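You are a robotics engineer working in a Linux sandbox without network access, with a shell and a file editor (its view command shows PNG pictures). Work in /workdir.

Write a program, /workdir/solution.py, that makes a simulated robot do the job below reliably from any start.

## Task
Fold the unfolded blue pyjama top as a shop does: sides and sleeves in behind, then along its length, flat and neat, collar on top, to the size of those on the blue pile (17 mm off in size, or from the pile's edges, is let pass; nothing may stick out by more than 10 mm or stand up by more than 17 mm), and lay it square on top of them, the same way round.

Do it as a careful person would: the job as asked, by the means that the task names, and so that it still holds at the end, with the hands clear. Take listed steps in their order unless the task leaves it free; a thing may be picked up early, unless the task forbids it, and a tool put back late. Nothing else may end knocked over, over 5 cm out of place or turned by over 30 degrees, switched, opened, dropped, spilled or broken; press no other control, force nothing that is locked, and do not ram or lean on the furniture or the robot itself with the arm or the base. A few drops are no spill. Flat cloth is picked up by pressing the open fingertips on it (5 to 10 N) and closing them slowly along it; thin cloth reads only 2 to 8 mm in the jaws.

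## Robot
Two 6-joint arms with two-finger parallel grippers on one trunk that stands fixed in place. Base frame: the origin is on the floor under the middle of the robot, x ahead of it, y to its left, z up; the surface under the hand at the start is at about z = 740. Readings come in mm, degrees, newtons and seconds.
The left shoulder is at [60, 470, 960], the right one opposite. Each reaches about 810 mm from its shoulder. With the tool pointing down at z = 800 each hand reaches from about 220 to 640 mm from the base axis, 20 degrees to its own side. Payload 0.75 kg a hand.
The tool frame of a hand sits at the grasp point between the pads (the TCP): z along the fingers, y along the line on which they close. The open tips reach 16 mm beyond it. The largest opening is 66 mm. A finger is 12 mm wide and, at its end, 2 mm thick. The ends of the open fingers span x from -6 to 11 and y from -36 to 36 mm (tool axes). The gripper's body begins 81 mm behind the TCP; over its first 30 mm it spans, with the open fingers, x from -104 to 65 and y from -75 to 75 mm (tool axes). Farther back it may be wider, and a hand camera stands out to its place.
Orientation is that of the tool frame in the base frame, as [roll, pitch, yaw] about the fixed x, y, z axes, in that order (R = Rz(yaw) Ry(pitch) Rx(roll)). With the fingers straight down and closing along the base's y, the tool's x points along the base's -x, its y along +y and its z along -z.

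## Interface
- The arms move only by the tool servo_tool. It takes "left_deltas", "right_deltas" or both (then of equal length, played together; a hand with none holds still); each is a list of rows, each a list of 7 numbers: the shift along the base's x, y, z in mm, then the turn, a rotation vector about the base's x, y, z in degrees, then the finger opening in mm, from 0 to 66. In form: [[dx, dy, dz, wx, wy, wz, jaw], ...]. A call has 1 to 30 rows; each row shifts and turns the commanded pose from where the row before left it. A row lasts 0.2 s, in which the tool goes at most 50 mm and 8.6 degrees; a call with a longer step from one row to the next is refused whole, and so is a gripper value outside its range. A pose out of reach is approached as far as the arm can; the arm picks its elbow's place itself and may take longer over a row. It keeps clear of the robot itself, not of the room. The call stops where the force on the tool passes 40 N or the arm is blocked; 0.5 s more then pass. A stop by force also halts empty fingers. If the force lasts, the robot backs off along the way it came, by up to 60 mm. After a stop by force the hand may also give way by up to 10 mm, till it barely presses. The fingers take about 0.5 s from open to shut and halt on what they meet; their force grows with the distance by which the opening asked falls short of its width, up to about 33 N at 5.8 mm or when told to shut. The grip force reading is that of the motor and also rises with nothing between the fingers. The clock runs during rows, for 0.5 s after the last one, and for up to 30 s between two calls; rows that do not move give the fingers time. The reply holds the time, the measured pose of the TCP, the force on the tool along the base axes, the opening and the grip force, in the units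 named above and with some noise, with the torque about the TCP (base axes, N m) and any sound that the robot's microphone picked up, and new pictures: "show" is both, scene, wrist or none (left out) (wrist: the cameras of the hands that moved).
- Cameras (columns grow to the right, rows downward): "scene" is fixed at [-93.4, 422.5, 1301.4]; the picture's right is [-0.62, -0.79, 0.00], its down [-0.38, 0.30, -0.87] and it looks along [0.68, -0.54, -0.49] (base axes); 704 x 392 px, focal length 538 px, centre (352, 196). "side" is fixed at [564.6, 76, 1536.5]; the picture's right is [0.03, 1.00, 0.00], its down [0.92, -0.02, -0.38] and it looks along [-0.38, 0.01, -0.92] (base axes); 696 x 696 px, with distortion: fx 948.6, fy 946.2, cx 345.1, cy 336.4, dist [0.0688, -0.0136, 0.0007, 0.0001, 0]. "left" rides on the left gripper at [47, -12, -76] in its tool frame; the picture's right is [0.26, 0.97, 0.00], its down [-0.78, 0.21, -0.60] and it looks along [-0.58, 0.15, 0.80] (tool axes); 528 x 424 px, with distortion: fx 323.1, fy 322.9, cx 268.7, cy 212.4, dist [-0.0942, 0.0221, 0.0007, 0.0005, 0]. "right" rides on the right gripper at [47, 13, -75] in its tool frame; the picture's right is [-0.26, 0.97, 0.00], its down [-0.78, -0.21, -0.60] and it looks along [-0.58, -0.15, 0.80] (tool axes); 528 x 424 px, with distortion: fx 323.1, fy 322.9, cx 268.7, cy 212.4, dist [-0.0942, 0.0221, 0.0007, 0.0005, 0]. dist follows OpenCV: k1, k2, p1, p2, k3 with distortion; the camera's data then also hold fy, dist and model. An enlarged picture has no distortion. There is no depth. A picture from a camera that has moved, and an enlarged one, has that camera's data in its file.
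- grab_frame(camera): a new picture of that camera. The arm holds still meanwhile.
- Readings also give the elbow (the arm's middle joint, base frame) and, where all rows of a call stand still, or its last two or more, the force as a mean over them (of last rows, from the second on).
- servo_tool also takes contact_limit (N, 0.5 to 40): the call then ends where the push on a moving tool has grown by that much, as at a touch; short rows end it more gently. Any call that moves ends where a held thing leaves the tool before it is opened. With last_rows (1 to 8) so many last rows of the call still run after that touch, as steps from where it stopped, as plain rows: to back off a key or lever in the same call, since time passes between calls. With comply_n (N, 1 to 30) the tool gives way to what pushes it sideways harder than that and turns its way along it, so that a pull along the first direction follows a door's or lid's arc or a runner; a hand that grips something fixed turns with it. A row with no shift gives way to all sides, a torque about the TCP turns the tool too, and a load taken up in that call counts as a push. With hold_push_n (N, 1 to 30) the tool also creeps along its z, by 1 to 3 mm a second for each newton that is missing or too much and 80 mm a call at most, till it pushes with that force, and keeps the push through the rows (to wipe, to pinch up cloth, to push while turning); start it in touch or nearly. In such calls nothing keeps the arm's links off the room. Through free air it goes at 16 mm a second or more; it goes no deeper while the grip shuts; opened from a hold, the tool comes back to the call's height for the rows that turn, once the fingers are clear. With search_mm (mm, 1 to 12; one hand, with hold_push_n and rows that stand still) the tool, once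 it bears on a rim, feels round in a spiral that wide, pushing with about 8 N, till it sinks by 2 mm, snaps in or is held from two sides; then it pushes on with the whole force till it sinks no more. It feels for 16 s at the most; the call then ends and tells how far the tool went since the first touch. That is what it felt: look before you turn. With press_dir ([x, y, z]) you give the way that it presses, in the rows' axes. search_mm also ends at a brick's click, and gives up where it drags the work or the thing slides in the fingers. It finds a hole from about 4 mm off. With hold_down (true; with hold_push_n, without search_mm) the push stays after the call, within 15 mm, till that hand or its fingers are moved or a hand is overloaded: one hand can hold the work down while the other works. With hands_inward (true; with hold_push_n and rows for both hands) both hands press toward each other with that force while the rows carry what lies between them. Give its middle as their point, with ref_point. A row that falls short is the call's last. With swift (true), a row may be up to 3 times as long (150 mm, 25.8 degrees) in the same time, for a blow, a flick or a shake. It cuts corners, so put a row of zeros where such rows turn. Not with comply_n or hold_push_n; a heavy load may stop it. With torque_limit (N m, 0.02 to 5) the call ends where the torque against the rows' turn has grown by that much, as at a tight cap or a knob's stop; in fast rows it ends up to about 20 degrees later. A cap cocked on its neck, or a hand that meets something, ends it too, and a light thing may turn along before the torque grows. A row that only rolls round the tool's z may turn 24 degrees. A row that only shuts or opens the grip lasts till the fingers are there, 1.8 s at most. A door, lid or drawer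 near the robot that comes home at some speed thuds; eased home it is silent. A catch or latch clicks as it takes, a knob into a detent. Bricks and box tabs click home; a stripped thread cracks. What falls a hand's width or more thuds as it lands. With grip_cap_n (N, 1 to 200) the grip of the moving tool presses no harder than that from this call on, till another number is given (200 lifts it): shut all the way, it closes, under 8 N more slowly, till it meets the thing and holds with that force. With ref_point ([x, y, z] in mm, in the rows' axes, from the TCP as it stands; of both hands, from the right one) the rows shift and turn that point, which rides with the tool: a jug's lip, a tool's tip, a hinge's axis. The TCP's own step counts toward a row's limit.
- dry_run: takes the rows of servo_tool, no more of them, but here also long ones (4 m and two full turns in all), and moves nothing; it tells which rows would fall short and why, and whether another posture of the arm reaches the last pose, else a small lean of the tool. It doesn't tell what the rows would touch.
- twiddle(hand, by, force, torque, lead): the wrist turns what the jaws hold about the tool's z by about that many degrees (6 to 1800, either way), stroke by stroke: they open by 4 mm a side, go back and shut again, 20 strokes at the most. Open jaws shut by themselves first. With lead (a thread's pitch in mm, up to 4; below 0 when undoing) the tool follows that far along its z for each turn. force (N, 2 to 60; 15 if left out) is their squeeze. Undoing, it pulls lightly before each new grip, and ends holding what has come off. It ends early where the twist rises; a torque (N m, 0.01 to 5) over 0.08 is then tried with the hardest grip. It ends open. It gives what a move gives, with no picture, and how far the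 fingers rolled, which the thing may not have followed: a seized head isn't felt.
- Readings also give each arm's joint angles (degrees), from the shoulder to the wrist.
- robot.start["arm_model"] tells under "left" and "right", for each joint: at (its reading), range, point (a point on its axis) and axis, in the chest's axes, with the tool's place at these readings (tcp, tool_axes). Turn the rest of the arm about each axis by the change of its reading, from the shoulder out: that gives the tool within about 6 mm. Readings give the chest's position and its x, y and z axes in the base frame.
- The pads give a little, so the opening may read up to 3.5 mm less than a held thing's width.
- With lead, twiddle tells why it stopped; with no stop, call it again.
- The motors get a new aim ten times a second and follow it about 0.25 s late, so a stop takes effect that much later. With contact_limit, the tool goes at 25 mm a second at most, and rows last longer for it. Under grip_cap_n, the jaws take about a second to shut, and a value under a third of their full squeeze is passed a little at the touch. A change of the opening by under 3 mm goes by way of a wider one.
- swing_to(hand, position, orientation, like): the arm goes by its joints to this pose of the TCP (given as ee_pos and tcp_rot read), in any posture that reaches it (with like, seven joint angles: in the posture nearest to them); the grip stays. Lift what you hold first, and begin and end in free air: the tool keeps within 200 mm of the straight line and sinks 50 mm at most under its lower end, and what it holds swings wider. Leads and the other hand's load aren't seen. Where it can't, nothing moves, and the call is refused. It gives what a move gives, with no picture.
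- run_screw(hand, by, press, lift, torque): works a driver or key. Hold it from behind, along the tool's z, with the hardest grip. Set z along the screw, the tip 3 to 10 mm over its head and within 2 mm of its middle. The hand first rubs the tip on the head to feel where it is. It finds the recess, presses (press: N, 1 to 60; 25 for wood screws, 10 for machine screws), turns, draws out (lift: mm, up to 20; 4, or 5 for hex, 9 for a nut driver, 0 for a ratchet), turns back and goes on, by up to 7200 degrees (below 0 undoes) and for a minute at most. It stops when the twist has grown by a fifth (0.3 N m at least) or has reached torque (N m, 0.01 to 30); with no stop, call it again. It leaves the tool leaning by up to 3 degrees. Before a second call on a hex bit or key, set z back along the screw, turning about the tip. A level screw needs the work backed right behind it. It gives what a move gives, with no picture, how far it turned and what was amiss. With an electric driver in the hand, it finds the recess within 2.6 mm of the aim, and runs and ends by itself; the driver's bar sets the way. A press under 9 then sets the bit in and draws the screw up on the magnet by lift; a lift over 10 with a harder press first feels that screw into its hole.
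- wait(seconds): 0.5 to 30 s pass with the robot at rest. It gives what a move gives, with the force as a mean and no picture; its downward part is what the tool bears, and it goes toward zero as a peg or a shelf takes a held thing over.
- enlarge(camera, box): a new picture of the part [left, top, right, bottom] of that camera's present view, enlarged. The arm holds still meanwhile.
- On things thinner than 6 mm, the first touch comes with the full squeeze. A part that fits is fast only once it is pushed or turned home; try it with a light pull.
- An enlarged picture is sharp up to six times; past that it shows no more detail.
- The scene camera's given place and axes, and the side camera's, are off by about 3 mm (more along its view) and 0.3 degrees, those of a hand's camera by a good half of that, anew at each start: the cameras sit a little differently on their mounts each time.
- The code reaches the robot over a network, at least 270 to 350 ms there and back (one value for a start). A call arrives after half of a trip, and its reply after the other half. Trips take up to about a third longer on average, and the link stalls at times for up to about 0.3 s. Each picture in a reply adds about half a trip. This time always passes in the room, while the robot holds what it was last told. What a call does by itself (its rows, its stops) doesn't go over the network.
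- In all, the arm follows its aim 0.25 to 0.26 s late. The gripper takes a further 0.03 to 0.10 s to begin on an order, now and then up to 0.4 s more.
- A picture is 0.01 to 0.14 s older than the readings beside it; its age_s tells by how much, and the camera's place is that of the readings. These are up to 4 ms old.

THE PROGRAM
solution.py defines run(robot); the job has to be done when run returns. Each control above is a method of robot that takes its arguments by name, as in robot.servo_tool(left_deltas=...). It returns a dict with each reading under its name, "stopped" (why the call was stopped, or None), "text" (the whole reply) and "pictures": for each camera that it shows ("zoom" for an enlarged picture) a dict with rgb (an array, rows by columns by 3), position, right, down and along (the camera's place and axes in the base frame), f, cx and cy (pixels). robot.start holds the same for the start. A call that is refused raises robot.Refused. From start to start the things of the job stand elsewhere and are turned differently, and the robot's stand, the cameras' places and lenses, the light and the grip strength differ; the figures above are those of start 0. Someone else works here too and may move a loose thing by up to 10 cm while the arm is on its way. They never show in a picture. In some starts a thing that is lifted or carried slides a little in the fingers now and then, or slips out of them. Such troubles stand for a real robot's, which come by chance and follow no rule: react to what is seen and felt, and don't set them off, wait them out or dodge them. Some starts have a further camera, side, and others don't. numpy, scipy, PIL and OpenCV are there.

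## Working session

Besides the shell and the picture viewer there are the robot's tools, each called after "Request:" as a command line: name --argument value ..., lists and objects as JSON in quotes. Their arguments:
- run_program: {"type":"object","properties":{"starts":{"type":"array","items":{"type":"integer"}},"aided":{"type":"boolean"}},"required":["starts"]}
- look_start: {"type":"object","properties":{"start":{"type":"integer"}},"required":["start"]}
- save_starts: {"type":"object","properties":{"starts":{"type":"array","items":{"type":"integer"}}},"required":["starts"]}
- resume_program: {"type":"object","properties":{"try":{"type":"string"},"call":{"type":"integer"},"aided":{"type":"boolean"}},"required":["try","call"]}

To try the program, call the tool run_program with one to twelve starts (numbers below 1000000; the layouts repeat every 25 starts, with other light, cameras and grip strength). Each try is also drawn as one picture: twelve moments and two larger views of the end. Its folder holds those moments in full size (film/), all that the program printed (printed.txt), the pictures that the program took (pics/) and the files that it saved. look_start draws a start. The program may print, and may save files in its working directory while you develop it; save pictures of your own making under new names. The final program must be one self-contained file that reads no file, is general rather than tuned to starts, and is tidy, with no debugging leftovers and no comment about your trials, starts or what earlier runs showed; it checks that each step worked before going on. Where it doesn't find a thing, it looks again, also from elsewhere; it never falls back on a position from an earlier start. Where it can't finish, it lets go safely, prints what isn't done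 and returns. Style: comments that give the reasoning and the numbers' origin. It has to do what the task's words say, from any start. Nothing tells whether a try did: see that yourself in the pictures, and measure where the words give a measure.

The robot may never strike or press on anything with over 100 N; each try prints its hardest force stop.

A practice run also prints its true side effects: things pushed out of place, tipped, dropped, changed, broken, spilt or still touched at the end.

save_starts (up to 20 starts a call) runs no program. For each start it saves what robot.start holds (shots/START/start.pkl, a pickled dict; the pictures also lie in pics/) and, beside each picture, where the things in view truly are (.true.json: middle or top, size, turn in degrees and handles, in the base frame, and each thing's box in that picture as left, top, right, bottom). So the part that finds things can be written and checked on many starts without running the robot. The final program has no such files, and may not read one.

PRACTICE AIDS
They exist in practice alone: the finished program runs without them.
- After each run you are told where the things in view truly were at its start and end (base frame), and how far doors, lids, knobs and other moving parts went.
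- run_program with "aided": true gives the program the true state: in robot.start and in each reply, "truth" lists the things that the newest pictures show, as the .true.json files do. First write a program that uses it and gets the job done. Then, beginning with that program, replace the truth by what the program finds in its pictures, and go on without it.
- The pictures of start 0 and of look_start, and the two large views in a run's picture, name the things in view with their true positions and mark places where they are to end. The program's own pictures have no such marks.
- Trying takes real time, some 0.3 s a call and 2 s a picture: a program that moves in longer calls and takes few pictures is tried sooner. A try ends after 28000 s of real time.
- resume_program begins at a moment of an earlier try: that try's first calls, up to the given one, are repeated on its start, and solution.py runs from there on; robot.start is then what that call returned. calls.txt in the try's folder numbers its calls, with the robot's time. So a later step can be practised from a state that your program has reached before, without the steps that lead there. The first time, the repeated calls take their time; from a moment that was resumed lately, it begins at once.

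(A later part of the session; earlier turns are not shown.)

```bash
cd /workdir && cat dev/p5_task.py
```

```text
# ---------------------------------------------------------------- hands on cloth

class Pinch:
    """A grip on an edge: the inner finger holds the cloth down at a spot while the outer one scoops the edge up."""

    def __init__(self, spot, outward, axes, width, more_lean=0.0):
        self.spot, self.outward, self.axes, self.width, self.more_lean = spot, outward, axes, width, more_lean

    def at(self, shut=0.0, height=0.0):
        """The hand's (tip, axes, jaw), this share of the way shut, with the lower fingertip this high over the spot."""
        axes = turn(shut * self.more_lean * np.cross(UP, self.outward)) @ self.axes
        jaw, across = self.width * (1 - shut), axes[:, 1] * np.sign(axes[:, 1] @ self.outward)
        return self.spot + (jaw / 2 + 1) * across * [1, 1, -1] + height * UP, axes, jaw


def hover(rig, pinches, heights):
    """Come over the spots by stages; each stage takes out more of the arms' error."""
    mark("hover")   #dev
    for height in heights:
        views = rig.move({arm: [pinch.at(0, height)] for arm, pinch in pinches.items()},
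                         show="wrist" if height == heights[-1] else "none", rest=1, gain=0.8)
    return views


def close_on(rig, pinches, force, steps=4):
    """Press the open fingertips down and shut them slowly, the hands moving so that the inner finger stays put."""
    mark("down")   #dev
    rig.move({arm: [pinch.at(0, 6)] for arm, pinch in pinches.items()}, pace=15, rest=1, gain=0)
    mark("press")   #dev
    # The push must be complete before the fingers shut, as the tool then sinks no farther: that takes 2 s.
    misses = {arm: (arm.pose()[0] - pinch.at()[0]) * [0.8, 0.8, 0] for arm, pinch in pinches.items()}
    rig.press({arm: [(pinch.at()[0] + misses[arm], pinch.axes, pinch.width)] + [pinch.at()] * 10
               for arm, pinch in pinches.items()}, force)
    mark("close")   #dev
    rig.press({arm: [pinch.at(shut) for shut in np.linspace(0, 1, steps + 1)] for arm, pinch in pinches.items()}, force,
              show=DEV_SHOW)
    late = [arm for arm in pinches if arm.gap > 15]
    if late:
        rig.press({arm: [pinches[arm].at(1)] * 5 for arm in late}, force)


def let_go(rig, pinches):
    """Undo a poor grip: the outer finger goes back the way it came, and the hands rise."""
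    mark("letgo")   #dev
    rig.move({arm: [pinch.at(0.5, 5), pinch.at(0, 5)] for arm, pinch in pinches.items()}, pace=15, rest=1, gain=0)
    rig.move({arm: [pinch.at(0, 55)] for arm, pinch in pinches.items()}, rest=1)


# ---------------------------------------------------------------- looking round

def lookout(arm, x=330.0, y=190.0, z=1020.0):
    """A pose from which the hand's camera sees the middle of the table, with the hand well clear of it."""
    return np.array([x, arm.side * y, z]), tool(-arm.side * 35, 10, -arm.side * 90), WIDE_OPEN


def survey(rig):
    return rig.move({arm: [lookout(arm)] for arm in rig.arms}, show="both", rest=1) + rig.grab("side")


def calibrate(rig):
    """Find the top, and with it the errors of arms and cameras: all views must show it in the same place."""
    mark("calibrate")   #dev
    views = rig.eyes.views(rig.robot.start)
    for x, y, z, yaw, lean in ((270, 140, 1150, 15, 0), (330, 160, 860, 50, 0), (430, 160, 900, 20, -15)):
        views += rig.move({arm: [(np.array([x, arm.side * y - 25.0, z]), tool(-arm.side * yaw, lean), WIDE_OPEN)]
                           for arm in rig.arms}, show="wrist", rest=1)
    guess = search(rig.eyes, views, top_outline(np.zeros(5)))
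    top, _, matched = rig.eyes.fit(views, top_outline, [*guess, 0, 0], [50, 50, 10, 0.4, 0.4],
                                   gates=(60, 60, 45, 30, 20, 12, 8, 5, 4, 3, 3), calibrate=True)
    say("top", top, coverage(top_outline(top), matched), rig.eyes.table, rig.left.offset, rig.right.offset)   #dev
    for arm in rig.arms:
        arm.aim = arm.pose()
    return top


def look_down_on(rig, arm, pose):
    """From 380 mm up, leaned so that the camera looks straight down past the fingers."""
    return rig.move({arm: [(place_points([-10, -20 * arm.side, 1120], pose), tool(pose[2], -17, pose[2]), WIDE_OPEN)]},
                    show="wrist", rest=1)


def find_pile(rig, arm, guess, ignore):
    views = look_down_on(rig, arm, guess)
    rough, fits = search(rig.eyes, views, pile_outline(np.zeros(4)), ignore), []
    for about in (0, 180):
        pile, _, matched = rig.eyes.fit(views, pile_outline, [*(rough + [0, 0, about]), 0], [20, 20, 8, 3],
                                        gates=(25, 15, 10, 6, 4, 3, 2.5))
        pile[2] = wrap(pile[2])
        fits.append((coverage(pile_outline(pile), matched), pile))
    share, pile = max(fits, key=lambda fit: fit[0])
    say("pile", pile, [f[0] for f in fits])   #dev
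    return pile


# ---------------------------------------------------------------- the steps

HEM_X = 706.0
SLEEVE_BITE = 26.0
SLEEVE_U = -337.0
FOLD_V = 90.0
FOLD_DU = {1: -25.0, -1: -20.0}
SHOULDER_BITE = 25.0
SHOULDER_PITCH = 6.0
OVERLAP = 5.0
LAY_Z = 38.0
LAY_TWIST = -25.0
SWEEP = (42.0, 4.0, 35.0)
LAY_SHIFT = -6.0
END_LEAN = 22.0
END_Z = 64.0
END_V = 66.0
TREAT = ""
CARRY_BITE = 36.0
CARRY_U = 6.0
CARRY_WAY = [(-80, 125), (-20, 145), (30, 125), (53, 97)]
CARRY_BACK = 11.0
CARRY_LEAN = (17.0, 15.0, 22.0)
CARRY_YAW = 0.0
SMOOTH = 0
CARRY_PACE = 25.0


def square_up(rig, top, pile):
    """Slide the top, under two fingertips, till it lies straight ahead with its sleeve clear of the pile."""
    table = rig.eyes.table
    clear = pile[1] - 95 / np.cos(np.radians(pile[2])) + np.tan(np.radians(pile[2])) * (HEM_X - 337 - pile[0]) - 303
    middle = place_points([-175, 0], top)[1]
    goal = np.array([max(HEM_X, top[0] + 5), min(np.clip(middle, -50, -25), clear), 0.0, *top[3:]])
    SPY.goal = goal   #dev

    def spot(arm, share, height=0.0):
        return place_points([-175, arm.side * (115 + 2 * share), table + height], top + (goal - top) * share)

    axes = {arm: arm.within_reach(spot(arm, 1), arm.within_reach(spot(arm, 0), tool())) for arm in rig.arms}
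    mark("reach")   #dev
    rig.move({arm: [(spot(arm, 0, height), axes[arm], 0.0) for height in (70, 10)] for arm in rig.arms}, rest=1)
    count = int(max(np.linalg.norm(spot(arm, 1) - spot(arm, 0)) for arm in rig.arms) / 14) + 1
    mark("slide")   #dev
    rig.press({arm: [(spot(arm, share), axes[arm], 0.0) for share in np.r_[np.zeros(6), np.linspace(0, 1, count + 1)]]
               for arm in rig.arms}, 4.0)
    rig.move({arm: [(arm.aim[0] + 35 * UP, axes[arm], 0.0)] for arm in rig.arms}, rest=1)
    mark("survey0")   #dev
    top, _, matched = rig.eyes.fit(survey(rig), top_outline, goal, [15, 15, 4, 0.01, 0.01], gates=(40, 25, 15, 10, 6, 4))
    say("squared", top, goal, coverage(top_outline(top), matched))   #dev
    return top


def take_sleeves(rig, top):
    def pinch(arm, pose):
        return Pinch(place_points([SLEEVE_U, arm.side * (260 - SLEEVE_BITE), rig.eyes.table], pose),
                     heading(pose[2] + arm.side * 90), tool(pose[2]), SLEEVE_BITE + 14)

    empty = list(rig.arms)
    for attempt in range(3):
        pinches = {arm: pinch(arm, top) for arm in empty}
        views = hover(rig, pinches, (40,) if attempt else (90, 40))
        for arm in empty:
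            use = np.arange(21) < 6 if arm.side > 0 else (np.arange(21) >= 14) & (np.arange(21) < 20)
            near, _, matched = rig.eyes.fit([view for view in views if view.arm is arm], top_outline, top,
                                            [4, 4, 1, 0.01, 0.01], gates=(15, 10, 6, 4), use=use)
            say("  refit", pinch(arm, near).spot - pinches[arm].spot, len(matched))   #dev
            pinches[arm] = pinch(arm, near)
        close_on(rig, pinches, 6.0)
        empty = [arm for arm in empty if arm.gap < (1.95 if attempt < 2 else 0.8)]
        if not empty:
            return
        let_go(rig, {arm: pinches[arm] for arm in empty})
    raise Trouble("a sleeve could not be picked up")


def fold_side(rig, arm, top):
    radius = 260 - SLEEVE_BITE - 2 - FOLD_V

    def on_arc(share):
        angle = np.pi * share
        along = np.interp(share, [0, 0.2, 0.5, 0.8, 1], [0, 1.5, 5, 5, FOLD_DU[arm.side]])
        height = 8 + 10 * share + 0.6 * radius * np.sin(angle) * (1 - 0.3 * abs(np.cos(angle)))
        tip = place_points([SLEEVE_U + along, arm.side * (FOLD_V + radius * np.cos(angle)), rig.eyes.table + height], top)
        return tip, tool(top[2]), 0.0

    mark("over")   #dev
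    rig.move({arm: [on_arc(share) for share in np.arange(1, 9) / 10]}, pace=40)
    rig.move({arm: [on_arc(0.9), on_arc(1.0)]}, pace=20, rest=1)
    (tip, axes), onward = arm.aim, heading(top[2] - arm.side * 90)
    mark("open")   #dev
    rig.move({arm: [(tip + 12 * onward, axes, 30.0)]}, pace=6, rest=1, gain=0)
    rig.move({arm: [(tip + 14 * onward + 45 * UP, axes, 30.0), lookout(arm, y=220, z=900)]}, pace=40)


def see_strip(rig, top):
    mark("survey1")   #dev
    strip, _, matched = rig.eyes.fit(survey(rig), strip_outline, [*top[:3]] + [95] * 6, [10, 10, 3] + [15] * 6,
                                     gates=(30, 20, 12, 8, 5, 4))
    say("strip", strip, coverage(strip_outline(strip), matched))   #dev
    return strip


def fold_lengthwise(rig, strip):
    table, arms = rig.eyes.table, rig.arms

    def hand(arm, yaw, pitch, twist):
        return turn(pitch * heading(yaw - 90)) @ tool(yaw + arm.side * (90 - twist), 17, yaw - arm.side * 90)

    own = {arm: np.array([shoulder_line(half) + SHOULDER_BITE, arm.side * (half - 15), table])
           for arm, half in zip(arms, strip[[5, 8]])}
    pinches = {arm: Pinch(place_points(own[arm], strip), heading(strip[2] + 180),
                          turn(-arm.side * 15 * UP) @ hand(arm, strip[2], SHOULDER_PITCH, 0), SHOULDER_BITE + 16)
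               for arm in arms}
    empty = list(arms)
    for attempt in range(3):
        hover(rig, {arm: pinches[arm] for arm in empty}, (45,) if attempt else (100, 45))
        close_on(rig, {arm: pinches[arm] for arm in empty}, 7.0)
        empty = [arm for arm in empty if arm.gap < 2.0]
        if not empty:
            break
        let_go(rig, {arm: pinches[arm] for arm in empty})
    else:
        raise Trouble("a shoulder could not be picked up")
    start, middle = np.mean(list(own.values()), axis=0)[:2]
    span = own[rig.left][1] - middle

    def at(arm, pose, along, height, pitch, twist, across=0.0, jaw=0.0):
        tip = place_points([along, arm.side * span + across, table + height], pose)
        return tip, arm.within_reach(tip, hand(arm, pose[2], pitch, twist), pose[2] - arm.side * 90), jaw

    mark("raise")   #dev
    views = rig.move({arm: [(pinches[arm].spot + 35 * UP, pinches[arm].axes, 0.0),
                            at(arm, strip, start - 43, 120, 12, 25, middle), at(arm, strip, start - 95, 150, 12, 25, middle)]
                      for arm in arms}, pace=35, show="both", rest=1) + rig.grab("side")
    guess = [*place_points([-171, 0.3 * (strip[3] - strip[6])], strip), strip[2], *(strip[3:5] + strip[6:8]) / 2]
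    lower, _, matched = rig.eyes.fit(views, lower_outline, guess, [6, 8, 2.0, 3, 3], gates=(25, 20, 12, 8, 5, 4),
                                     use=np.arange(6) != 2)
    say("hem", lower, np.array(guess), len(matched))   #dev
    end = -(451 + start) + OVERLAP
    lower[:2] = place_points([0, LAY_SHIFT], lower)
    mark("flip")   #dev
    rig.move({arm: [at(arm, lower, -217, 212, 8, 25 + (LAY_TWIST - 25) / 3), at(arm, lower, -80, 175, 4, 25 + (LAY_TWIST - 25) * 2 / 3),
                    at(arm, lower, end - 3, LAY_Z + 20, 0, LAY_TWIST)] for arm in arms}, pace=150, gain=0.7)
    mark("lay")   #dev
    rig.move({arm: [at(arm, lower, end, LAY_Z, 0, LAY_TWIST)] for arm in arms}, pace=15, rest=1, gain=0)
    mark("open2")   #dev
    out = 15 * np.sin(np.radians(-LAY_TWIST))
    rig.move({arm: [at(arm, lower, end + 14, LAY_Z, 3, LAY_TWIST, arm.side * out, 30.0)] for arm in arms}, pace=6, rest=1,
             gain=0, show=DEV_SHOW)
    mark("sweep")   #dev
    rig.move({arm: [at(arm, lower, end + 14 + SWEEP[0] * share, SWEEP[2], 3 + 10 * share, LAY_TWIST, arm.side * (out - SWEEP[1] * share), 30.0)
                    for share in (0.2, 1.0)] for arm in arms}, pace=10, gain=0, show=DEV_SHOW)
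    mark("up2")   #dev
    rig.move({arm: [(arm.aim[0] + 70 * UP, arm.aim[1], 30.0), lookout(arm, 420, 130, 940)] for arm in arms}, pace=30)
    return lower


def see_packet(rig, lower):
    mark("survey2")   #dev
    packet, _, matched = rig.eyes.fit(survey(rig), packet_outline, [*place_points([-80, 0], lower), lower[2], 228, 185],
                                      [25, 10, 4, 20, 15], gates=(40, 30, 20, 12, 8, 5))
    say("packet", packet, coverage(packet_outline(packet), matched))   #dev
    return packet


def carry(rig, arm, packet, pile):
    table, side = rig.eyes.table, arm.side
    grip = packet[4] / 2 - CARRY_BITE
    packet = np.r_[place_points([115 - packet[3] / 2, 0], packet), packet[2]]

    def at(pose, across, height, along=CARRY_U, lean=CARRY_LEAN[2], yaw=0.0):
        return (place_points([along, side * across, table + height], pose),
                tool(pose[2] + yaw, lean, pose[2] + yaw - side * 90), 0.0)

    spot, axes, _ = at(packet, grip, 0, lean=CARRY_LEAN[0])
    pinch = {arm: Pinch(spot, heading(packet[2] + side * 90), axes,
                        min((CARRY_BITE + 16) / np.cos(np.radians(CARRY_LEAN[0])), 66), CARRY_LEAN[1])}
    for attempt in range(3):
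        hover(rig, pinch, (55,) if attempt else (110, 55))
        close_on(rig, pinch, 8.0, 6)
        if 5.5 < arm.gap < 18:
            break
        let_go(rig, pinch)
    else:
        raise Trouble("the folded top could not be picked up")
    mark("hang")   #dev
    rig.move({arm: [at(packet, grip, 30, lean=30), at(packet, grip, 75)]}, pace=30, rest=1, show="both")
    rig.grab("side")   #dev
    along = CARRY_U + 1 - CARRY_BACK
    first = at(pile, -165, 75, along, yaw=CARRY_YAW)
    first[0][0] = max(first[0][0], 305)
    mark("bring")   #dev
    rig.move({arm: [first, at(pile, *CARRY_WAY[0], along, yaw=CARRY_YAW)]}, pace=40, gain=0.8, show="wrist")
    mark("lay3")   #dev
    rig.move({arm: [at(pile, *point, along + CARRY_BACK * share, CARRY_LEAN[2] + (END_LEAN - CARRY_LEAN[2]) * share)
                    for point, share in zip(CARRY_WAY[1:] + [(END_V, END_Z)], (0, 0.3, 0.7, 1))]}, pace=CARRY_PACE, show="wrist", rest=1, gain=0)
    outward = heading(pile[2] + side * 90)
    mark("open3")   #dev
    rig.move({arm: [(arm.aim[0] + 20 * outward, arm.aim[1], 50.0)]}, pace=10, rest=2, gain=0, show=DEV_SHOW)
    if SMOOTH:
        rig.move({arm: [(arm.aim[0] + SMOOTH * UP, arm.aim[1], 50.0), (arm.aim[0] + SMOOTH * UP + 40 * outward, arm.aim[1], 50.0)]}, pace=12, gain=0)
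    rig.move({arm: [(arm.aim[0] + 12 * outward + 70 * UP, arm.aim[1], 50.0)]}, pace=25)


def do_job(rig):
    top = calibrate(rig)
    arm, other = rig.left, rig.right
    mark("pile0")   #dev
    pile = find_pile(rig, arm, np.array([350.0, 400.0, 0.0]), top_outline(top))
    pile = fake_pile(pile)   #dev
    top = square_up(rig, top, pile)
    take_sleeves(rig, top)
    fold_side(rig, other, top)
    fold_side(rig, arm, top)
    lower = fold_lengthwise(rig, see_strip(rig, top))
    packet = see_packet(rig, lower)
    rig.move({other: [lookout(other, 280, 300, 1000)]})
    mark("pile2")   #dev
    pile = find_pile(rig, arm, pile, packet_outline(packet))
    pile = fake_pile(pile)   #dev
    carry(rig, arm, packet, pile)
    mark("pile1")   #dev
    views = look_down_on(rig, arm, pile) + rig.grab("side")
    n, sd, m = rig.eyes.fit(views, lambda n: packet_outline(n, 42), np.r_[pile[:3], packet[3:]], [20, 20, 5, 15, 15], gates=(30, 20, 12, 8, 5))
    say('placed', np.r_[own_points(n, pile), n[2] - pile[2], n[3:]], 'cov', coverage(packet_outline(n), m))   #dev
    side_view(rig, pile, 800, "s_pile", 2)   #dev
    treat(rig, arm, pile)   #dev
```

```bash
cd /workdir && cat dev/var.py dev/dbg.py mk.sh; cat st.py ev.py off.py shw.py fake.py
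```

```text
DEV_SHOW='wrist'
def mark(t): SPY.tag=t
def say(*a): SPY.say(*a)
def fake_pile(p):
    if not getattr(SPY.r,'fake',0): return p
    t=max([t for t in SPY.start['truth'] if t['name'].startswith('folded')],key=lambda t:t['centre'][2]); return np.array([*t['centre'][:2],t['yaw']+90,0.])
def side_view(rig,pose,z,tag,n):
    mark(tag)
    for yaw in (80,105)[:n]:
        rig.move({rig.right:[(np.r_[pose[:2],z]-max(300,pose[1]-90)*heading(yaw),tool(yaw,40,yaw),66.)]},show='wrist',rest=1)
def treat(rig,arm,pile):
    Z=rig.eyes.table+42
    T=dict(p=[(-10,68,70),(-10,68,9),(-10,68,9),(-10,68,60)],
           s=[(0,68,60),(0,68,22),(-75,68,22),(-80,68,60)],
           c=[(-25,68,60),(-25,68,22),(55,68,22),(60,68,60)],
           o=[(-10,30,60),(-10,30,24),(-10,95,24),(-10,100,60)],
           i=[(-10,80,60),(-10,80,26),(-10,10,26),(-10,5,60)])
    for k in TREAT:
        mark('t_'+k); R=tool(pile[2]+(90 if k in 'poi' else 0)); jaw=30. if k in 'poi' else 15.
        w=[(place_points([u,v,Z+z],pile),R,jaw) for u,v,z in T[k]]
        rig.move({arm:w[:1]},rest=1); rig.move({arm:w[1:]},pace=15,gain=0,rest=1)
        rig.grab('right')
    mark('pile3'); look_down_on(rig,arm,pile)
VAR={525:dict(TREAT='pso'),
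 526:dict(TREAT='osc',END_LEAN=38),
 527:dict(TREAT='sci',END_Z=54),
 528:dict(TREAT='ipc',CARRY_BITE=30),
 530:dict(TREAT='cso',CARRY_BITE=30,LAY_SHIFT=-10),
 531:dict(TREAT='pio',END_Z=78),
 533:dict(TREAT='oip',END_LEAN=38,END_Z=56),
 534:dict(TREAT='spc',CARRY_LEAN=(24,12,22)),
 536:dict(TREAT='ics',CARRY_U=-12,CARRY_BACK=4),
 538:dict(TREAT='cop',CARRY_U=28,CARRY_BACK=25),
 540:dict(TREAT='poc',CARRY_BITE=26,LAY_SHIFT=-3),
 542:dict(TREAT='soi',CARRY_LEAN=(24,12,22),CARRY_BITE=42),
}
def main(robot):
    globals().update(VAR.get(robot.num,{})); do_job(Rig(robot))


import os, pickle, time, traceback
np.set_printoptions(precision=1, suppress=True, linewidth=200)
class Spy:
    """development only: logs calls and views"""
    def __init__(s, robot):
        s.r=robot; s.start=robot.start; s.Refused=robot.Refused; s.f=open('log.txt','w'); s.t0=time.time(); s.tag=''; s.views=[]; s.truths=[]; s.joints=[]; s.last=robot.start; s.n=0
        s.num=int(os.getcwd().split('start')[-1].split('_')[0]) if 'start' in os.getcwd() else 0
    def say(s,*a): print(*a,file=s.f,flush=True)
    def __getattr__(s,name):
        def f(**kw):
            s.last=getattr(s.r,name)(**kw); s.n+=1; s.kw=kw; s.name=name; return s.last
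        return f
def spy_on(robot):
    global SPY
    SPY=Spy(robot); take=Rig.take
    def take2(rig,reply):
        v=take(rig,reply); s=SPY
        import sys
        fr=sys._getframe(1); names=[]
        while fr and len(names)<1:
            if fr.f_code.co_name not in('move','press','grab','<listcomp>','take2'): names.append(fr.f_code.co_name)
            fr=fr.f_back
        line=f"#{s.n} {reply.get('time_s',0):.1f}s rt{time.time()-s.t0:.0f} {names[0]} {s.tag}"
        for a in rig.arms:
            if a.name+'_deltas' in getattr(s,'kw',{}):
                s.joints.append(dict(n=s.n,tag=s.tag,arm=a.name,q=a.joints.copy(),cmd=a.command,qc=a.inverse(*a.command,a.joints)[0],drag=a.drag.copy(),bias=a.bias.copy(),unsure=a.unsure,press='hold_push_n' in s.kw,F=a.force,T=reply.get(a.name+'_wrist_torque'),J=a.forward(a.joints)[2]))
                p,R=a.pose(); line+=f" | {a.name[0]} {p} e={p-a.aim[0]} F={a.force} gap={a.gap}"
        if reply.get('stopped'): line+=' STOP '+reply['stopped'][:80]
        if s.name!='grab_frame': s.say(line)
        for w in v: s.views.append((s.n,s.tag or names[0],w))
        for t in reply.get('truth') or []:
            if t['name'].startswith('unf') and getattr(s,'lt',None)!=t.get('own_corners'):
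                s.lt=t.get('own_corners'); s.say('   truth',np.array(t['own_corners']).astype(int).tolist(),'neck',t['neck'],'top',t['top_z'],'open',t['lies_open'])
            s.truths.append((s.n,s.tag,t))
        s.rig=rig
        return v
    Rig.take=take2
    return SPY
def spy_save():
    s=SPY
    if not hasattr(s,'rig'): return
    s.rig.eyes.place([w for _,_,w in s.views])
    pickle.dump(dict(joints=s.joints,truths=s.truths,errors=s.rig.eyes.errors,certainty=s.rig.eyes.certainty,cast=s.rig.eyes.cast,extra=getattr(s,'__dict__').get('extra'),
       views=[dict(n=n,tag=t,camera=w.camera,rgb=w.rgb,origin=w.origin,axes=w.axes,lens=w.lens,dist=w.dist,given=w.given,joints=getattr(w,'joints',None)) for n,t,w in s.views]),open('log.pkl','wb'))
def run(robot):
    spy=spy_on(robot)
    try: main(spy)
    except Exception: spy.say(traceback.format_exc()); print(traceback.format_exc()[-300:])
    finally: spy_save()
#!/bin/bash
cd /workdir; cat dev/p1_arm.py dev/p2_vision.py dev/p3_shapes.py dev/p4_motion.py $(for f in "$@"; do echo dev/$f.py; done) dev/dbg.py > solution.py; python3 -m py_compile solution.py; date
# st.py run: one line a start
import sys,glob,pickle,re,numpy as np
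from ev import num
run=sys.argv[1]
for d in sorted(glob.glob(f'runs/{run}_start*'),key=lambda d:int(d.split('start')[1])):
    s=d.split('start')[1]; txt=open(d+'/log.txt').read(); l=pickle.load(open(d+'/log.pkl','rb')); T={}
    for n,g,t in l['truths']:
        if t['name'].startswith('unf') and 'own_corners' in t: T[g]=t
    gaps=[','.join(re.findall(r'gap=([0-9.]+)',x)) for x in txt.split('\n') if len(x.split())>4 and x[0]=='#' and x.split()[4] in('close','hang')]
    o=f"{s} g {' '.join(gaps)}"
    st=num(run,s,'strip'); pk=num(run,s,'packet'); pl=num(run,s,'placed')
    if st is not None: o+=f' | st {st[2:].round().astype(int)}'
    if 'survey2' in T and pk is not None:
        t=T['survey2']; oc=np.array(t['own_corners']); h=oc[:2,:2].mean(0); u=np.array([np.cos(np.radians(pk[2])),np.sin(np.radians(pk[2]))]); nk=np.array(t['neck'][:2])-h
        o+=f" | pk {pk[3]:.0f}x{pk[4]:.0f} nk {nk@u:.0f},{nk@[-u[1],u[0]]:.0f} top {t['top_z']:.0f}"
    if pl is not None: o+=f" | pl {pl.round().astype(int)} top "+' '.join(f"{k[2:] if k[:2]=='t_' else ''}{T[k]['top_z']:.0f}" for k in T if k=='pile1' or k[:2]=='t_')
    P=[t for n,g,t in l['truths'] if t['name'].startswith('folded') and t['centre'][2]>765]
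    if P: o+=f" pile {np.linalg.norm(np.subtract(P[-1]['centre'],P[0]['centre'])):.0f}"
    if 'Traceback' in txt or 'STOP' in txt: o+=' !! '+txt.strip().split('\n')[-1][:90]
    print(re.sub(r'\[ +','[',re.sub(' +',' ',o)))
# ev.py run starts: packet on the table and on the pile, top-down in their own frames
from pv import *
import re
def num(run,s,word):
    ls=[l for l in open(f'runs/{run}_start{s}/log.txt') if l.startswith(word+' [')]
    return np.array(ls[-1][ls[-1].index('[')+1:ls[-1].index(']')].split(),float) if ls else None
def truepile(run,s):
    d,l=L(f'{run}_start{s}'); t=[t for n,g,t in l['truths'] if t['name'].startswith('folded') and t['centre'][2]>765]
    return np.r_[t[-1]['centre'][:2],t[-1]['yaw']+90] if t else pilepose(s)
if __name__=='__main__':
    run=sys.argv[1]; a=[]; b=[]
    for s in sys.argv[2:]:
        p=pick(run,s,'pile1','left'); q=pick(run,s,'survey2','left'); pk=num(run,s,'packet')
        if p is None: continue
        a.append(lab(own(q,pk,765,r=(160,135)),s)); b.append(lab(own(p,truepile(run,s),800,r=(160,135)),s))
    n=min(5,len(a)); ims=[]
    for i in range(0,len(a),n):
        for r in (a,b): ims+=r[i:i+n]+[np.zeros((9,9,3),'u1')]*(n-len(r[i:i+n]))
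    sheet(ims,cols=n,w=300,h=355)
# offline: rebuild Eyes and Views from a run's log
import pickle,numpy as np,glob,sys
g={}
exec(''.join(open(f'/workdir/dev/{f}.py').read() for f in ('p1_arm','p2_vision','p3_shapes','p4_motion')),g)
globals().update({k:v for k,v in g.items() if not k.startswith('__')})
np.set_printoptions(precision=1,suppress=True,linewidth=200)
class Log:
    def __init__(s,run,start):
        s.l=pickle.load(open(f'/workdir/runs/{run}_start{start}/log.pkl','rb')); st=pickle.load(open(f'/workdir/shots/{int(start)%25}/start.pkl','rb'))
        s.arms={h:Arm(h,st) for h in('left','right')}; s.eyes=Eyes(st,s.arms); s.eyes.cast=s.l['cast']
    def views(s,tag,cams=None):
        out=[]
        for v in s.l['views']:
            if v['tag']==tag and (cams is None or v['camera'] in cams):
                w=View.__new__(View); w.camera=v['camera']; w.arm=None; w.rgb=v['rgb']; w.lens=v['lens']; w.dist=v['dist']; w.given=(v['origin'],v['axes']); w.n=v['n']
                w.segment(s.eyes.cast[w.camera]); out.append(w)
                if (w.camera,'mount') not in s.eyes.slots: s.eyes.slots[w.camera,'mount']=s.eyes.slots['scene','mount']
        s.eyes.errors[s.eyes.slots['table']]=s.l['errors'][-1]
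        s.eyes.place(out); return out
    def truth(s,tag,name='unf',k=-1):
        return [t for n,g_,t in s.l['truths'] if g_==tag and t['name'].startswith(name)][k]
# shw.py run tag camera starts...: top-down pictures
import sys
from plan import *; from sheet import sheet
def pick(run,s,tag,cam,k=-1):
    d,l=L(f'{run}_start{s}'); v=[v for v in l['views'] if v['tag']==tag and v['camera']==cam]
    return asp(v[k]) if v else None
def lab(im,t): im=np.ascontiguousarray(im); cv2.putText(im,str(t),(40,40),0,.8,(255,0,0),2); return im
if __name__=='__main__':
    run,tag,cam=sys.argv[1:4]; ims=[]
    for s in sys.argv[4:]:
        for c in cam.split(','):
            p=pick(run,s,tag,c.upper().lower())
            if p: ims.append(lab(td(p,z=750,s=1.1,x=(190,740),y=(-220,220)) if c.islower() else p['rgb'],s))
    sheet(ims,cols=min(4,len(ims)) if cam.islower() else 3,**(dict(w=400,h=500) if cam.islower() else {}))
# dry check of a program against a perfect arm (pictures are the start's)
import pickle,sys,os,numpy as np
from scipy.spatial.transform import Rotation as Rot
g={}; exec(open('/workdir/solution.py').read(),g)
g['Arm'].LAG=g['Arm'].SAG=g['Arm'].SAG_PER_MM=np.zeros(6)
_rows=g['Arm'].rows
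def rows(a,path,stride=1.):
    q=a.joints
    for tip,axes,jaw in path:
        q,e=a.inverse(tip-16*axes[:,2],axes,q)
        if e>1: print('plan unreachable',g['SPY'].tag,a.name,tip,round(e))
    return _rows(a,path,stride)
g['Arm'].rows=rows
class Fake:
    fake=1
    class Refused(Exception): pass
    def __init__(s,i):
        s.start=pickle.load(open(f'/workdir/shots/{i%25}/start.pkl','rb')); s.A={h:g['Arm'](h,s.start) for h in('left','right')}; s.cur=dict(s.start); s.P={}; sys.path.insert(0,'/workdir'); o=os.getcwd(); os.chdir('/workdir'); from tmpl import truth; s.start['truth']=truth(i%25)[1]; os.chdir(o)
    def pic(s,c):
        p=dict(s.start['pictures'][c])
        if c in s.A:
            a=s.A[c]; v=g['View'](p,c,g['Arm'](c,s.start)); t,R,_=a.forward(a.joints); v.origin=t+R@v.given[0]; v.axes=R@v.given[1]
            p.update(position=v.origin,right=v.axes[:,0],down=v.axes[:,1],along=v.axes[:,2])
        else: v=g['View'](p,c); v.origin,v.axes=v.given
        import cv2
        sys.path.insert(0,'/workdir'); os_=os.getcwd(); os.chdir('/workdir'); from tmpl import truth; sh,pl,hem,u,_=truth(int(sys.argv[1])%25); os.chdir(os_)
        h,w=p['rgb'].shape[:2]; U,V=np.meshgrid(np.arange(w),np.arange(h)); Q=v.on_plane(v.rays(np.c_[U.ravel(),V.ravel()]),744)[0]
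        tex=np.zeros((2000,2000,3),np.uint8); tex[:]=(150,150,155)
        pose=g['SPY'].__dict__.get('goal',np.r_[hem,g['angle_of'](u),0,0])
        cv2.fillPoly(tex,[np.int32((g['top_outline'](pose)[:,:2]+1000)*16)],(85,120,152),cv2.LINE_AA,4)
        p['rgb']=cv2.remap(tex,np.clip(Q[:,:2]+1000,0,1999).reshape(h,w,2).astype('f4'),None,cv2.INTER_LINEAR); return p
    def servo_tool(s,show='none',swift=False,**kw):
        pics={}; s.cur=dict(s.cur)
        for h,a in s.A.items():
            for r in kw.get(h+'_deltas',[]):
                assert np.linalg.norm(r[:3])<=50*(1+2*swift) and np.linalg.norm(r[3:6])<=8.6*(1+2*swift) and 0<=r[6]<=66 and len(kw[h+'_deltas'])<=30,r
                a.command=(a.command[0]+r[:3],g['turn'](np.array(r[3:6]))@a.command[1]); q,e=a.inverse(*a.command,a.joints)
                if e>1: print('unreachable',g['SPY'].tag,h,a.command[0],e,q)
                if np.abs(q-a.joints).max()>(30 if not swift else 60): print('jump',g['SPY'].tag,h,a.command[0],q-a.joints)
                a.joints=q; s.cur[h+'_finger_gap']=max(6,r[6])
            s.cur[h+'_joint angles']=np.insert(a.joints,2,0)
            if h+'_deltas' in kw and show in('wrist','both'): pics[h]=s.pic(h)
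        s.cur['time_s']+=.8+.2*max(len(kw.get(h+'_deltas',[])) for h in s.A); s.cur['pictures']=pics; return s.cur
    def grab_frame(s,camera): return dict(pictures={camera:s.pic(camera)})
    def dry_run(s,**kw): return dict(text='')
d=f'/tmp/fake_start{sys.argv[1]}'; os.makedirs(d,exist_ok=True); os.chdir(d); g['run'](Fake(int(sys.argv[1])))
```

```bash
cd /workdir && python3 st.py 020; python3 st.py 019; cat pv.py plan.py sheet.py mos.py sv.py; python3 ev.py 020 525 526 527 528 530 531 533 534 536 538
```

```text
525 g 2.5,2.8 4.2,4.2 7.8 7.0 | st [-2 92 85 87 71 81 88] | pk 234x182 nk 48,-7 top 778 | pl [4 -2 -1 227 190] top 829 p820 s819 o820 pile 0
526 g 2.2,2.2 3.5,3.9 6.4 6.3 | st [3 138 93 87 79 84 87] | pk 234x197 nk 35,9 top 775 | pl [2 -9 1 230 192] top 820 o817 s816 c816 pile 0
527 g 2.6,2.2 3.5,3.8 7.0 6.1 | st [1 97 84 90 86 88 88] | pk 237x181 nk 42,1 top 780 | pl [1 -7 -3 216 184] top 821 s821 c817 i819 pile 0
528 g 2.1,2.5 4.2,3.6 3.8 3.6 8.2 3.4 | st [0 91 86 90 85 83 90] | pk 225x194 nk 21,7 top 787 | pl [0 -15 3 216 193] top 819 i818 p816 c815 pile 0
530 g 2.2,2.5 3.1,4.0 6.9 6.1 | st [-1 92 85 90 87 88 94] | pk 224x198 nk 40,-14 top 783 | pl [0 -20 -6 230 204] top 819 c823 s823 o823 pile 1
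531 g 2.4,2.1 3.8,3.8 7.3 6.3 | st [0 87 85 86 97 93 86] | pk 233x192 nk 40,7 top 787 | pl [2 -2 -1 222 198] top 828 p824 i824 o822 pile 0
533 g 2.4,2.4 4.1,3.7 6.5 5.4 | st [0 86 83 91 89 84 88] | pk 230x183 nk 36,-4 top 779 | pl [0 -1 4 226 194] top 827 o819 i820 p817 pile 1
534 g 2.2,2.6 4.1,4.1 4.1 9.6 9.2 | st [-1 103 93 91 86 88 86] | pk 223x194 nk 24,2 top 798 | pl [0 0 3 220 208] top 833 s820 p819 c833 pile 0
536 g 2.4,2.4 4.1,3.7 6.8 5.1 | st [1 104 93 89 86 89 86] | pk 235x195 nk 41,1 top 778 | pl [-2 -8 -3 226 194] top 825 i819 c825 s821 pile 0
538 g 2.4,2.4 2.8,4.0 8.4 7.6 | st [0 97 89 91 90 88 87] | pk 233x187 nk 36,-2 top 778 | pl [5 -8 2 228 186] top 835 c830 o830 p829 pile 0
540 g 2.5,2.2 3.8,3.4 7.6 6.5 | st [-1 91 86 90 87 88 91] | pk 236x193 nk 38,-7 top 784 | pl [-1 -19 -3 224 194] top 823 p816 o816 c817 pile 0
542 g 2.4,2.4 3.8,2.8 8.8 8.0 | st [-1 96 86 93 84 88 88] | pk 226x190 nk 39,-17 top 782 | pl [-5 1 0 242 185] top 831 s823 o820 i820 pile 0
500 g 2.4,2.7 3.5,4.1 8.9 8.4 | st [-1 94 88 88 89 86 89] | pk 237x188 nk 40,0 top 775 | pl [-2 7 2 229 193] top 826 pile 0
501 g 2.4,2.4 3.8,4.1 8.1 8.1 | st [2 126 95 92 84 88 87] | pk 232x201 nk 33,8 top 784 | pl [-6 4 -1 228 198] top 827 pile 0
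502 g 2.7,2.7 3.8,4.2 12.5 12.2 | st [-1 92 85 89 81 86 92] | pk 231x185 nk 37,7 top 782 | pl [1 8 1 227 190] top 828 pile 0
507 g 2.5,2.9 4.1,4.1 8.6 7.0 | st [0 105 95 92 89 84 90] | pk 215x194 nk -19,-6 top 805 | pl [5 -4 -2 231 199] top 827 pile 13
508 g 2.5,2.5 4.6,3.9 6.5 4.3 | st [0 93 85 89 82 84 91] | pk 214x190 nk -25,4 top 799 | pl [3 -8 1 247 199] top 822 pile 8
510 g 2.4,2.7 3.8,4.3 8.6 7.3 | st [-1 86 83 87 89 84 90] | pk 234x185 nk 37,8 top 784 | pl [-3 3 -5 225 205] top 826 pile 0
512 g 2.4,2.7 3.7,4.8 20.4 10.5 10.5 | st [0 103 92 91 86 85 89] | pk 233x192 nk 38,2 top 777 | pl [0 4 -5 245 199] top 832 pile 11 !! #60 132.7s rt1670 do_job s_back | l [275. 466.5 929.5] e=[3.3 -4.7 -0.5] F=[2.9 -0.1 1
514 g 2.7,2.0 4.1,3.1 7.1 6.8 | st [1 107 92 87 87 91 90] | pk 233x194 nk 29,-0 top 780 | pl [-2 4 0 223 196] top 834 pile 0
516 g 2.5,2.5 3.1,4.2 8.4 7.6 | st [-1 102 88 92 79 83 94] | pk 237x191 nk 36,15 top 784 | pl [-1 -2 0 233 201] top 819 pile 24
519 g 2.2,2.2 3.6,3.6 6.5 5.0 | st [2 115 95 93 78 80 89] | pk 237x200 nk 39,12 top 794 | pl [-6 -4 -2 225 204] top 822 pile 0
520 g 2.5,2.5 3.6,3.9 8.1 7.0 | st [0 96 92 90 89 90 90] | pk 217x196 nk -2,-6 top 817 | pl [3 -4 0 216 210] top 825 pile 0
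523 g 2.2,2.4 3.4,3.8 7.7 7.4 | st [0 106 87 90 83 86 86] | pk 234x194 nk 39,15 top 777 | pl [-5 6 6 227 197] top 829 pile 1
from shw import *
from tmpl import truth
def own(p,pose,z,r=(150,130),s=.5):
    U,V=np.meshgrid(np.arange(r[0],-r[0],-s),np.arange(r[1],-r[1],-s),indexing='ij')
    c,sn=np.cos(np.radians(pose[2])),np.sin(np.radians(pose[2]))
    P=np.stack([pose[0]+U*c-V*sn,pose[1]+U*sn+V*c,np.full_like(U,z)],-1)
    uv,d=geo.proj(p,P); im=cv2.remap(p['rgb'],uv[...,0].astype('f4'),uv[...,1].astype('f4'),cv2.INTER_LINEAR)
    cv2.rectangle(im,(int((r[1]-94.5)/s),int((r[0]-114.5)/s)),(int((r[1]+94.5)/s),int((r[0]+114.5)/s)),(255,255,0),1)
    return im
def pilepose(s):
    t=truth(int(s)%25)[1][0]; return np.r_[t['centre'][:2],t['yaw']+90]
if __name__=='__main__':
    ims=[]
    for k in (0,1):
      for s in (107,110,124):
        ims.append(lab(own(pick('009',s,'pile0','left',k),pilepose(s),776),s))
    sheet(ims,cols=3,w=440,h=508)
# top-down pictures from a run's log.pkl
import sys,pickle,glob,json,numpy as np,cv2
import geo
def L(run): 
    d=glob.glob(f'/workdir/runs/{run}')[0]; return d,pickle.load(open(d+'/log.pkl','rb'))
def asp(v): return dict(rgb=v['rgb'],position=v['origin'],right=v['axes'][:,0],down=v['axes'][:,1],along=v['axes'][:,2],f=v['lens'][0,0],fy=v['lens'][1,1],cx=v['lens'][0,2],cy=v['lens'][1,2],dist=v['dist'])
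def frompng(f):
    p=json.load(open(f[:-4]+'.json')); p['rgb']=cv2.imread(f)[:,:,::-1].copy(); return p
def td(p,z=748,x=(160,760),y=(-300,300),s=1.0): return geo.grid(geo.top(p,z,x,y,s),x,y,s)
import sys, cv2, numpy as np, glob
def sheet(files,out='pics/a.png',cols=3,w=528,h=424,gamma=0.75):
    ims=[]
    for f in files:
        im=cv2.imread(f) if isinstance(f,str) else f[:,:,::-1]
        k=min(w/im.shape[1],h/im.shape[0]); im=cv2.resize(im,None,fx=k,fy=k,interpolation=cv2.INTER_AREA if k<1 else cv2.INTER_CUBIC)
        im=(255*(im/255.)**gamma).astype(np.uint8)
        c=np.zeros((h,w,3),np.uint8); c[:im.shape[0],:im.shape[1]]=im[:h,:w]
        if isinstance(f,str): cv2.putText(c,f.split('/')[-1][:-4],(4,16),0,.55,(0,255,255),1)
        ims.append(c)
    while len(ims)%cols: ims.append(np.zeros((h,w,3),np.uint8))
    cv2.imwrite(out,np.vstack([np.hstack(ims[i:i+cols]) for i in range(0,len(ims),cols)]))
if __name__=='__main__':
    d=glob.glob(f'/workdir/runs/{sys.argv[1]}*')[0]
    sheet([f for n in sys.argv[2:] for f in sorted(glob.glob(f'{d}/pics/{n}*.png'))])
# mos.py: top-down mosaic from all views of a tag (cloth wins over black)
from shw import *
def mosaic(run,s,tag,x=(190,740),y=(-170,170),z=752,sc=1.,cams=('side','left','right'),k=-1):
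    d,l=L(f'{run}_start{s}'); vs=[v for v in l['views'] if v['tag']==tag]
    if not vs: return None
    out=None
    for c in cams:
        w=[v for v in vs if v['camera']==c]
        if not w: continue
        im=td(asp(w[k]),z=z,s=sc,x=x,y=y); ok=cv2.erode((cv2.GaussianBlur(im,(0,0),2).max(2)>62).astype('u1'),np.ones((5,5),'u1'))>0
        if out is None: out,have=im.copy(),ok
        else: out[ok&~have]=im[ok&~have]; have|=ok
    return out
if __name__=='__main__':
    run,tag=sys.argv[1:3]; ims=[]
    for s in sys.argv[3:]:
        m=mosaic(run,s,tag,cams=('left','right','side'))
        if m is not None: ims.append(lab(m,s))
    sheet(ims,cols=min(6,len(ims)),w=300,h=485)
# sv.py run starts: side views rectified onto the vertical plane through the packet's middle (u across, z up)
from ev import *
def side(p,pose,z0,v=0,r=150,s=.5,h=(-10,75)):
    Z,U=np.meshgrid(np.arange(z0+h[1],z0+h[0],-s),np.arange(-r,r,s),indexing='ij')
    c,sn=np.cos(np.radians(pose[2])),np.sin(np.radians(pose[2]))
    P=np.stack([pose[0]+U*c-v*sn,pose[1]+U*sn+v*c,Z],-1)
    uv,d=geo.proj(p,P); im=cv2.remap(p['rgb'],uv[...,0].astype('f4'),uv[...,1].astype('f4'),cv2.INTER_CUBIC)
    im=np.clip(im.astype('f4')*1.5,0,255).astype('u1')
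    for z in (0,21,38): cv2.line(im,(0,int((h[1]-z)/s)),(25,int((h[1]-z)/s)),(255,255,0),1);cv2.line(im,(im.shape[1]-25,int((h[1]-z)/s)),(im.shape[1],int((h[1]-z)/s)),(255,255,0),1)
    return im
if __name__=='__main__':
    run=sys.argv[1]; ims=[]
    for s in sys.argv[2:]:
        ims.append(lab(side(pick(run,s,'s_table','right'),num(run,s,'packet'),740,v=-60),s))
        for k in (0,1): ims.append(side(pick(run,s,'s_pile','right',k),truepile(run,s),782,v=-60))
    sheet(ims,cols=3,w=560,h=159)
```

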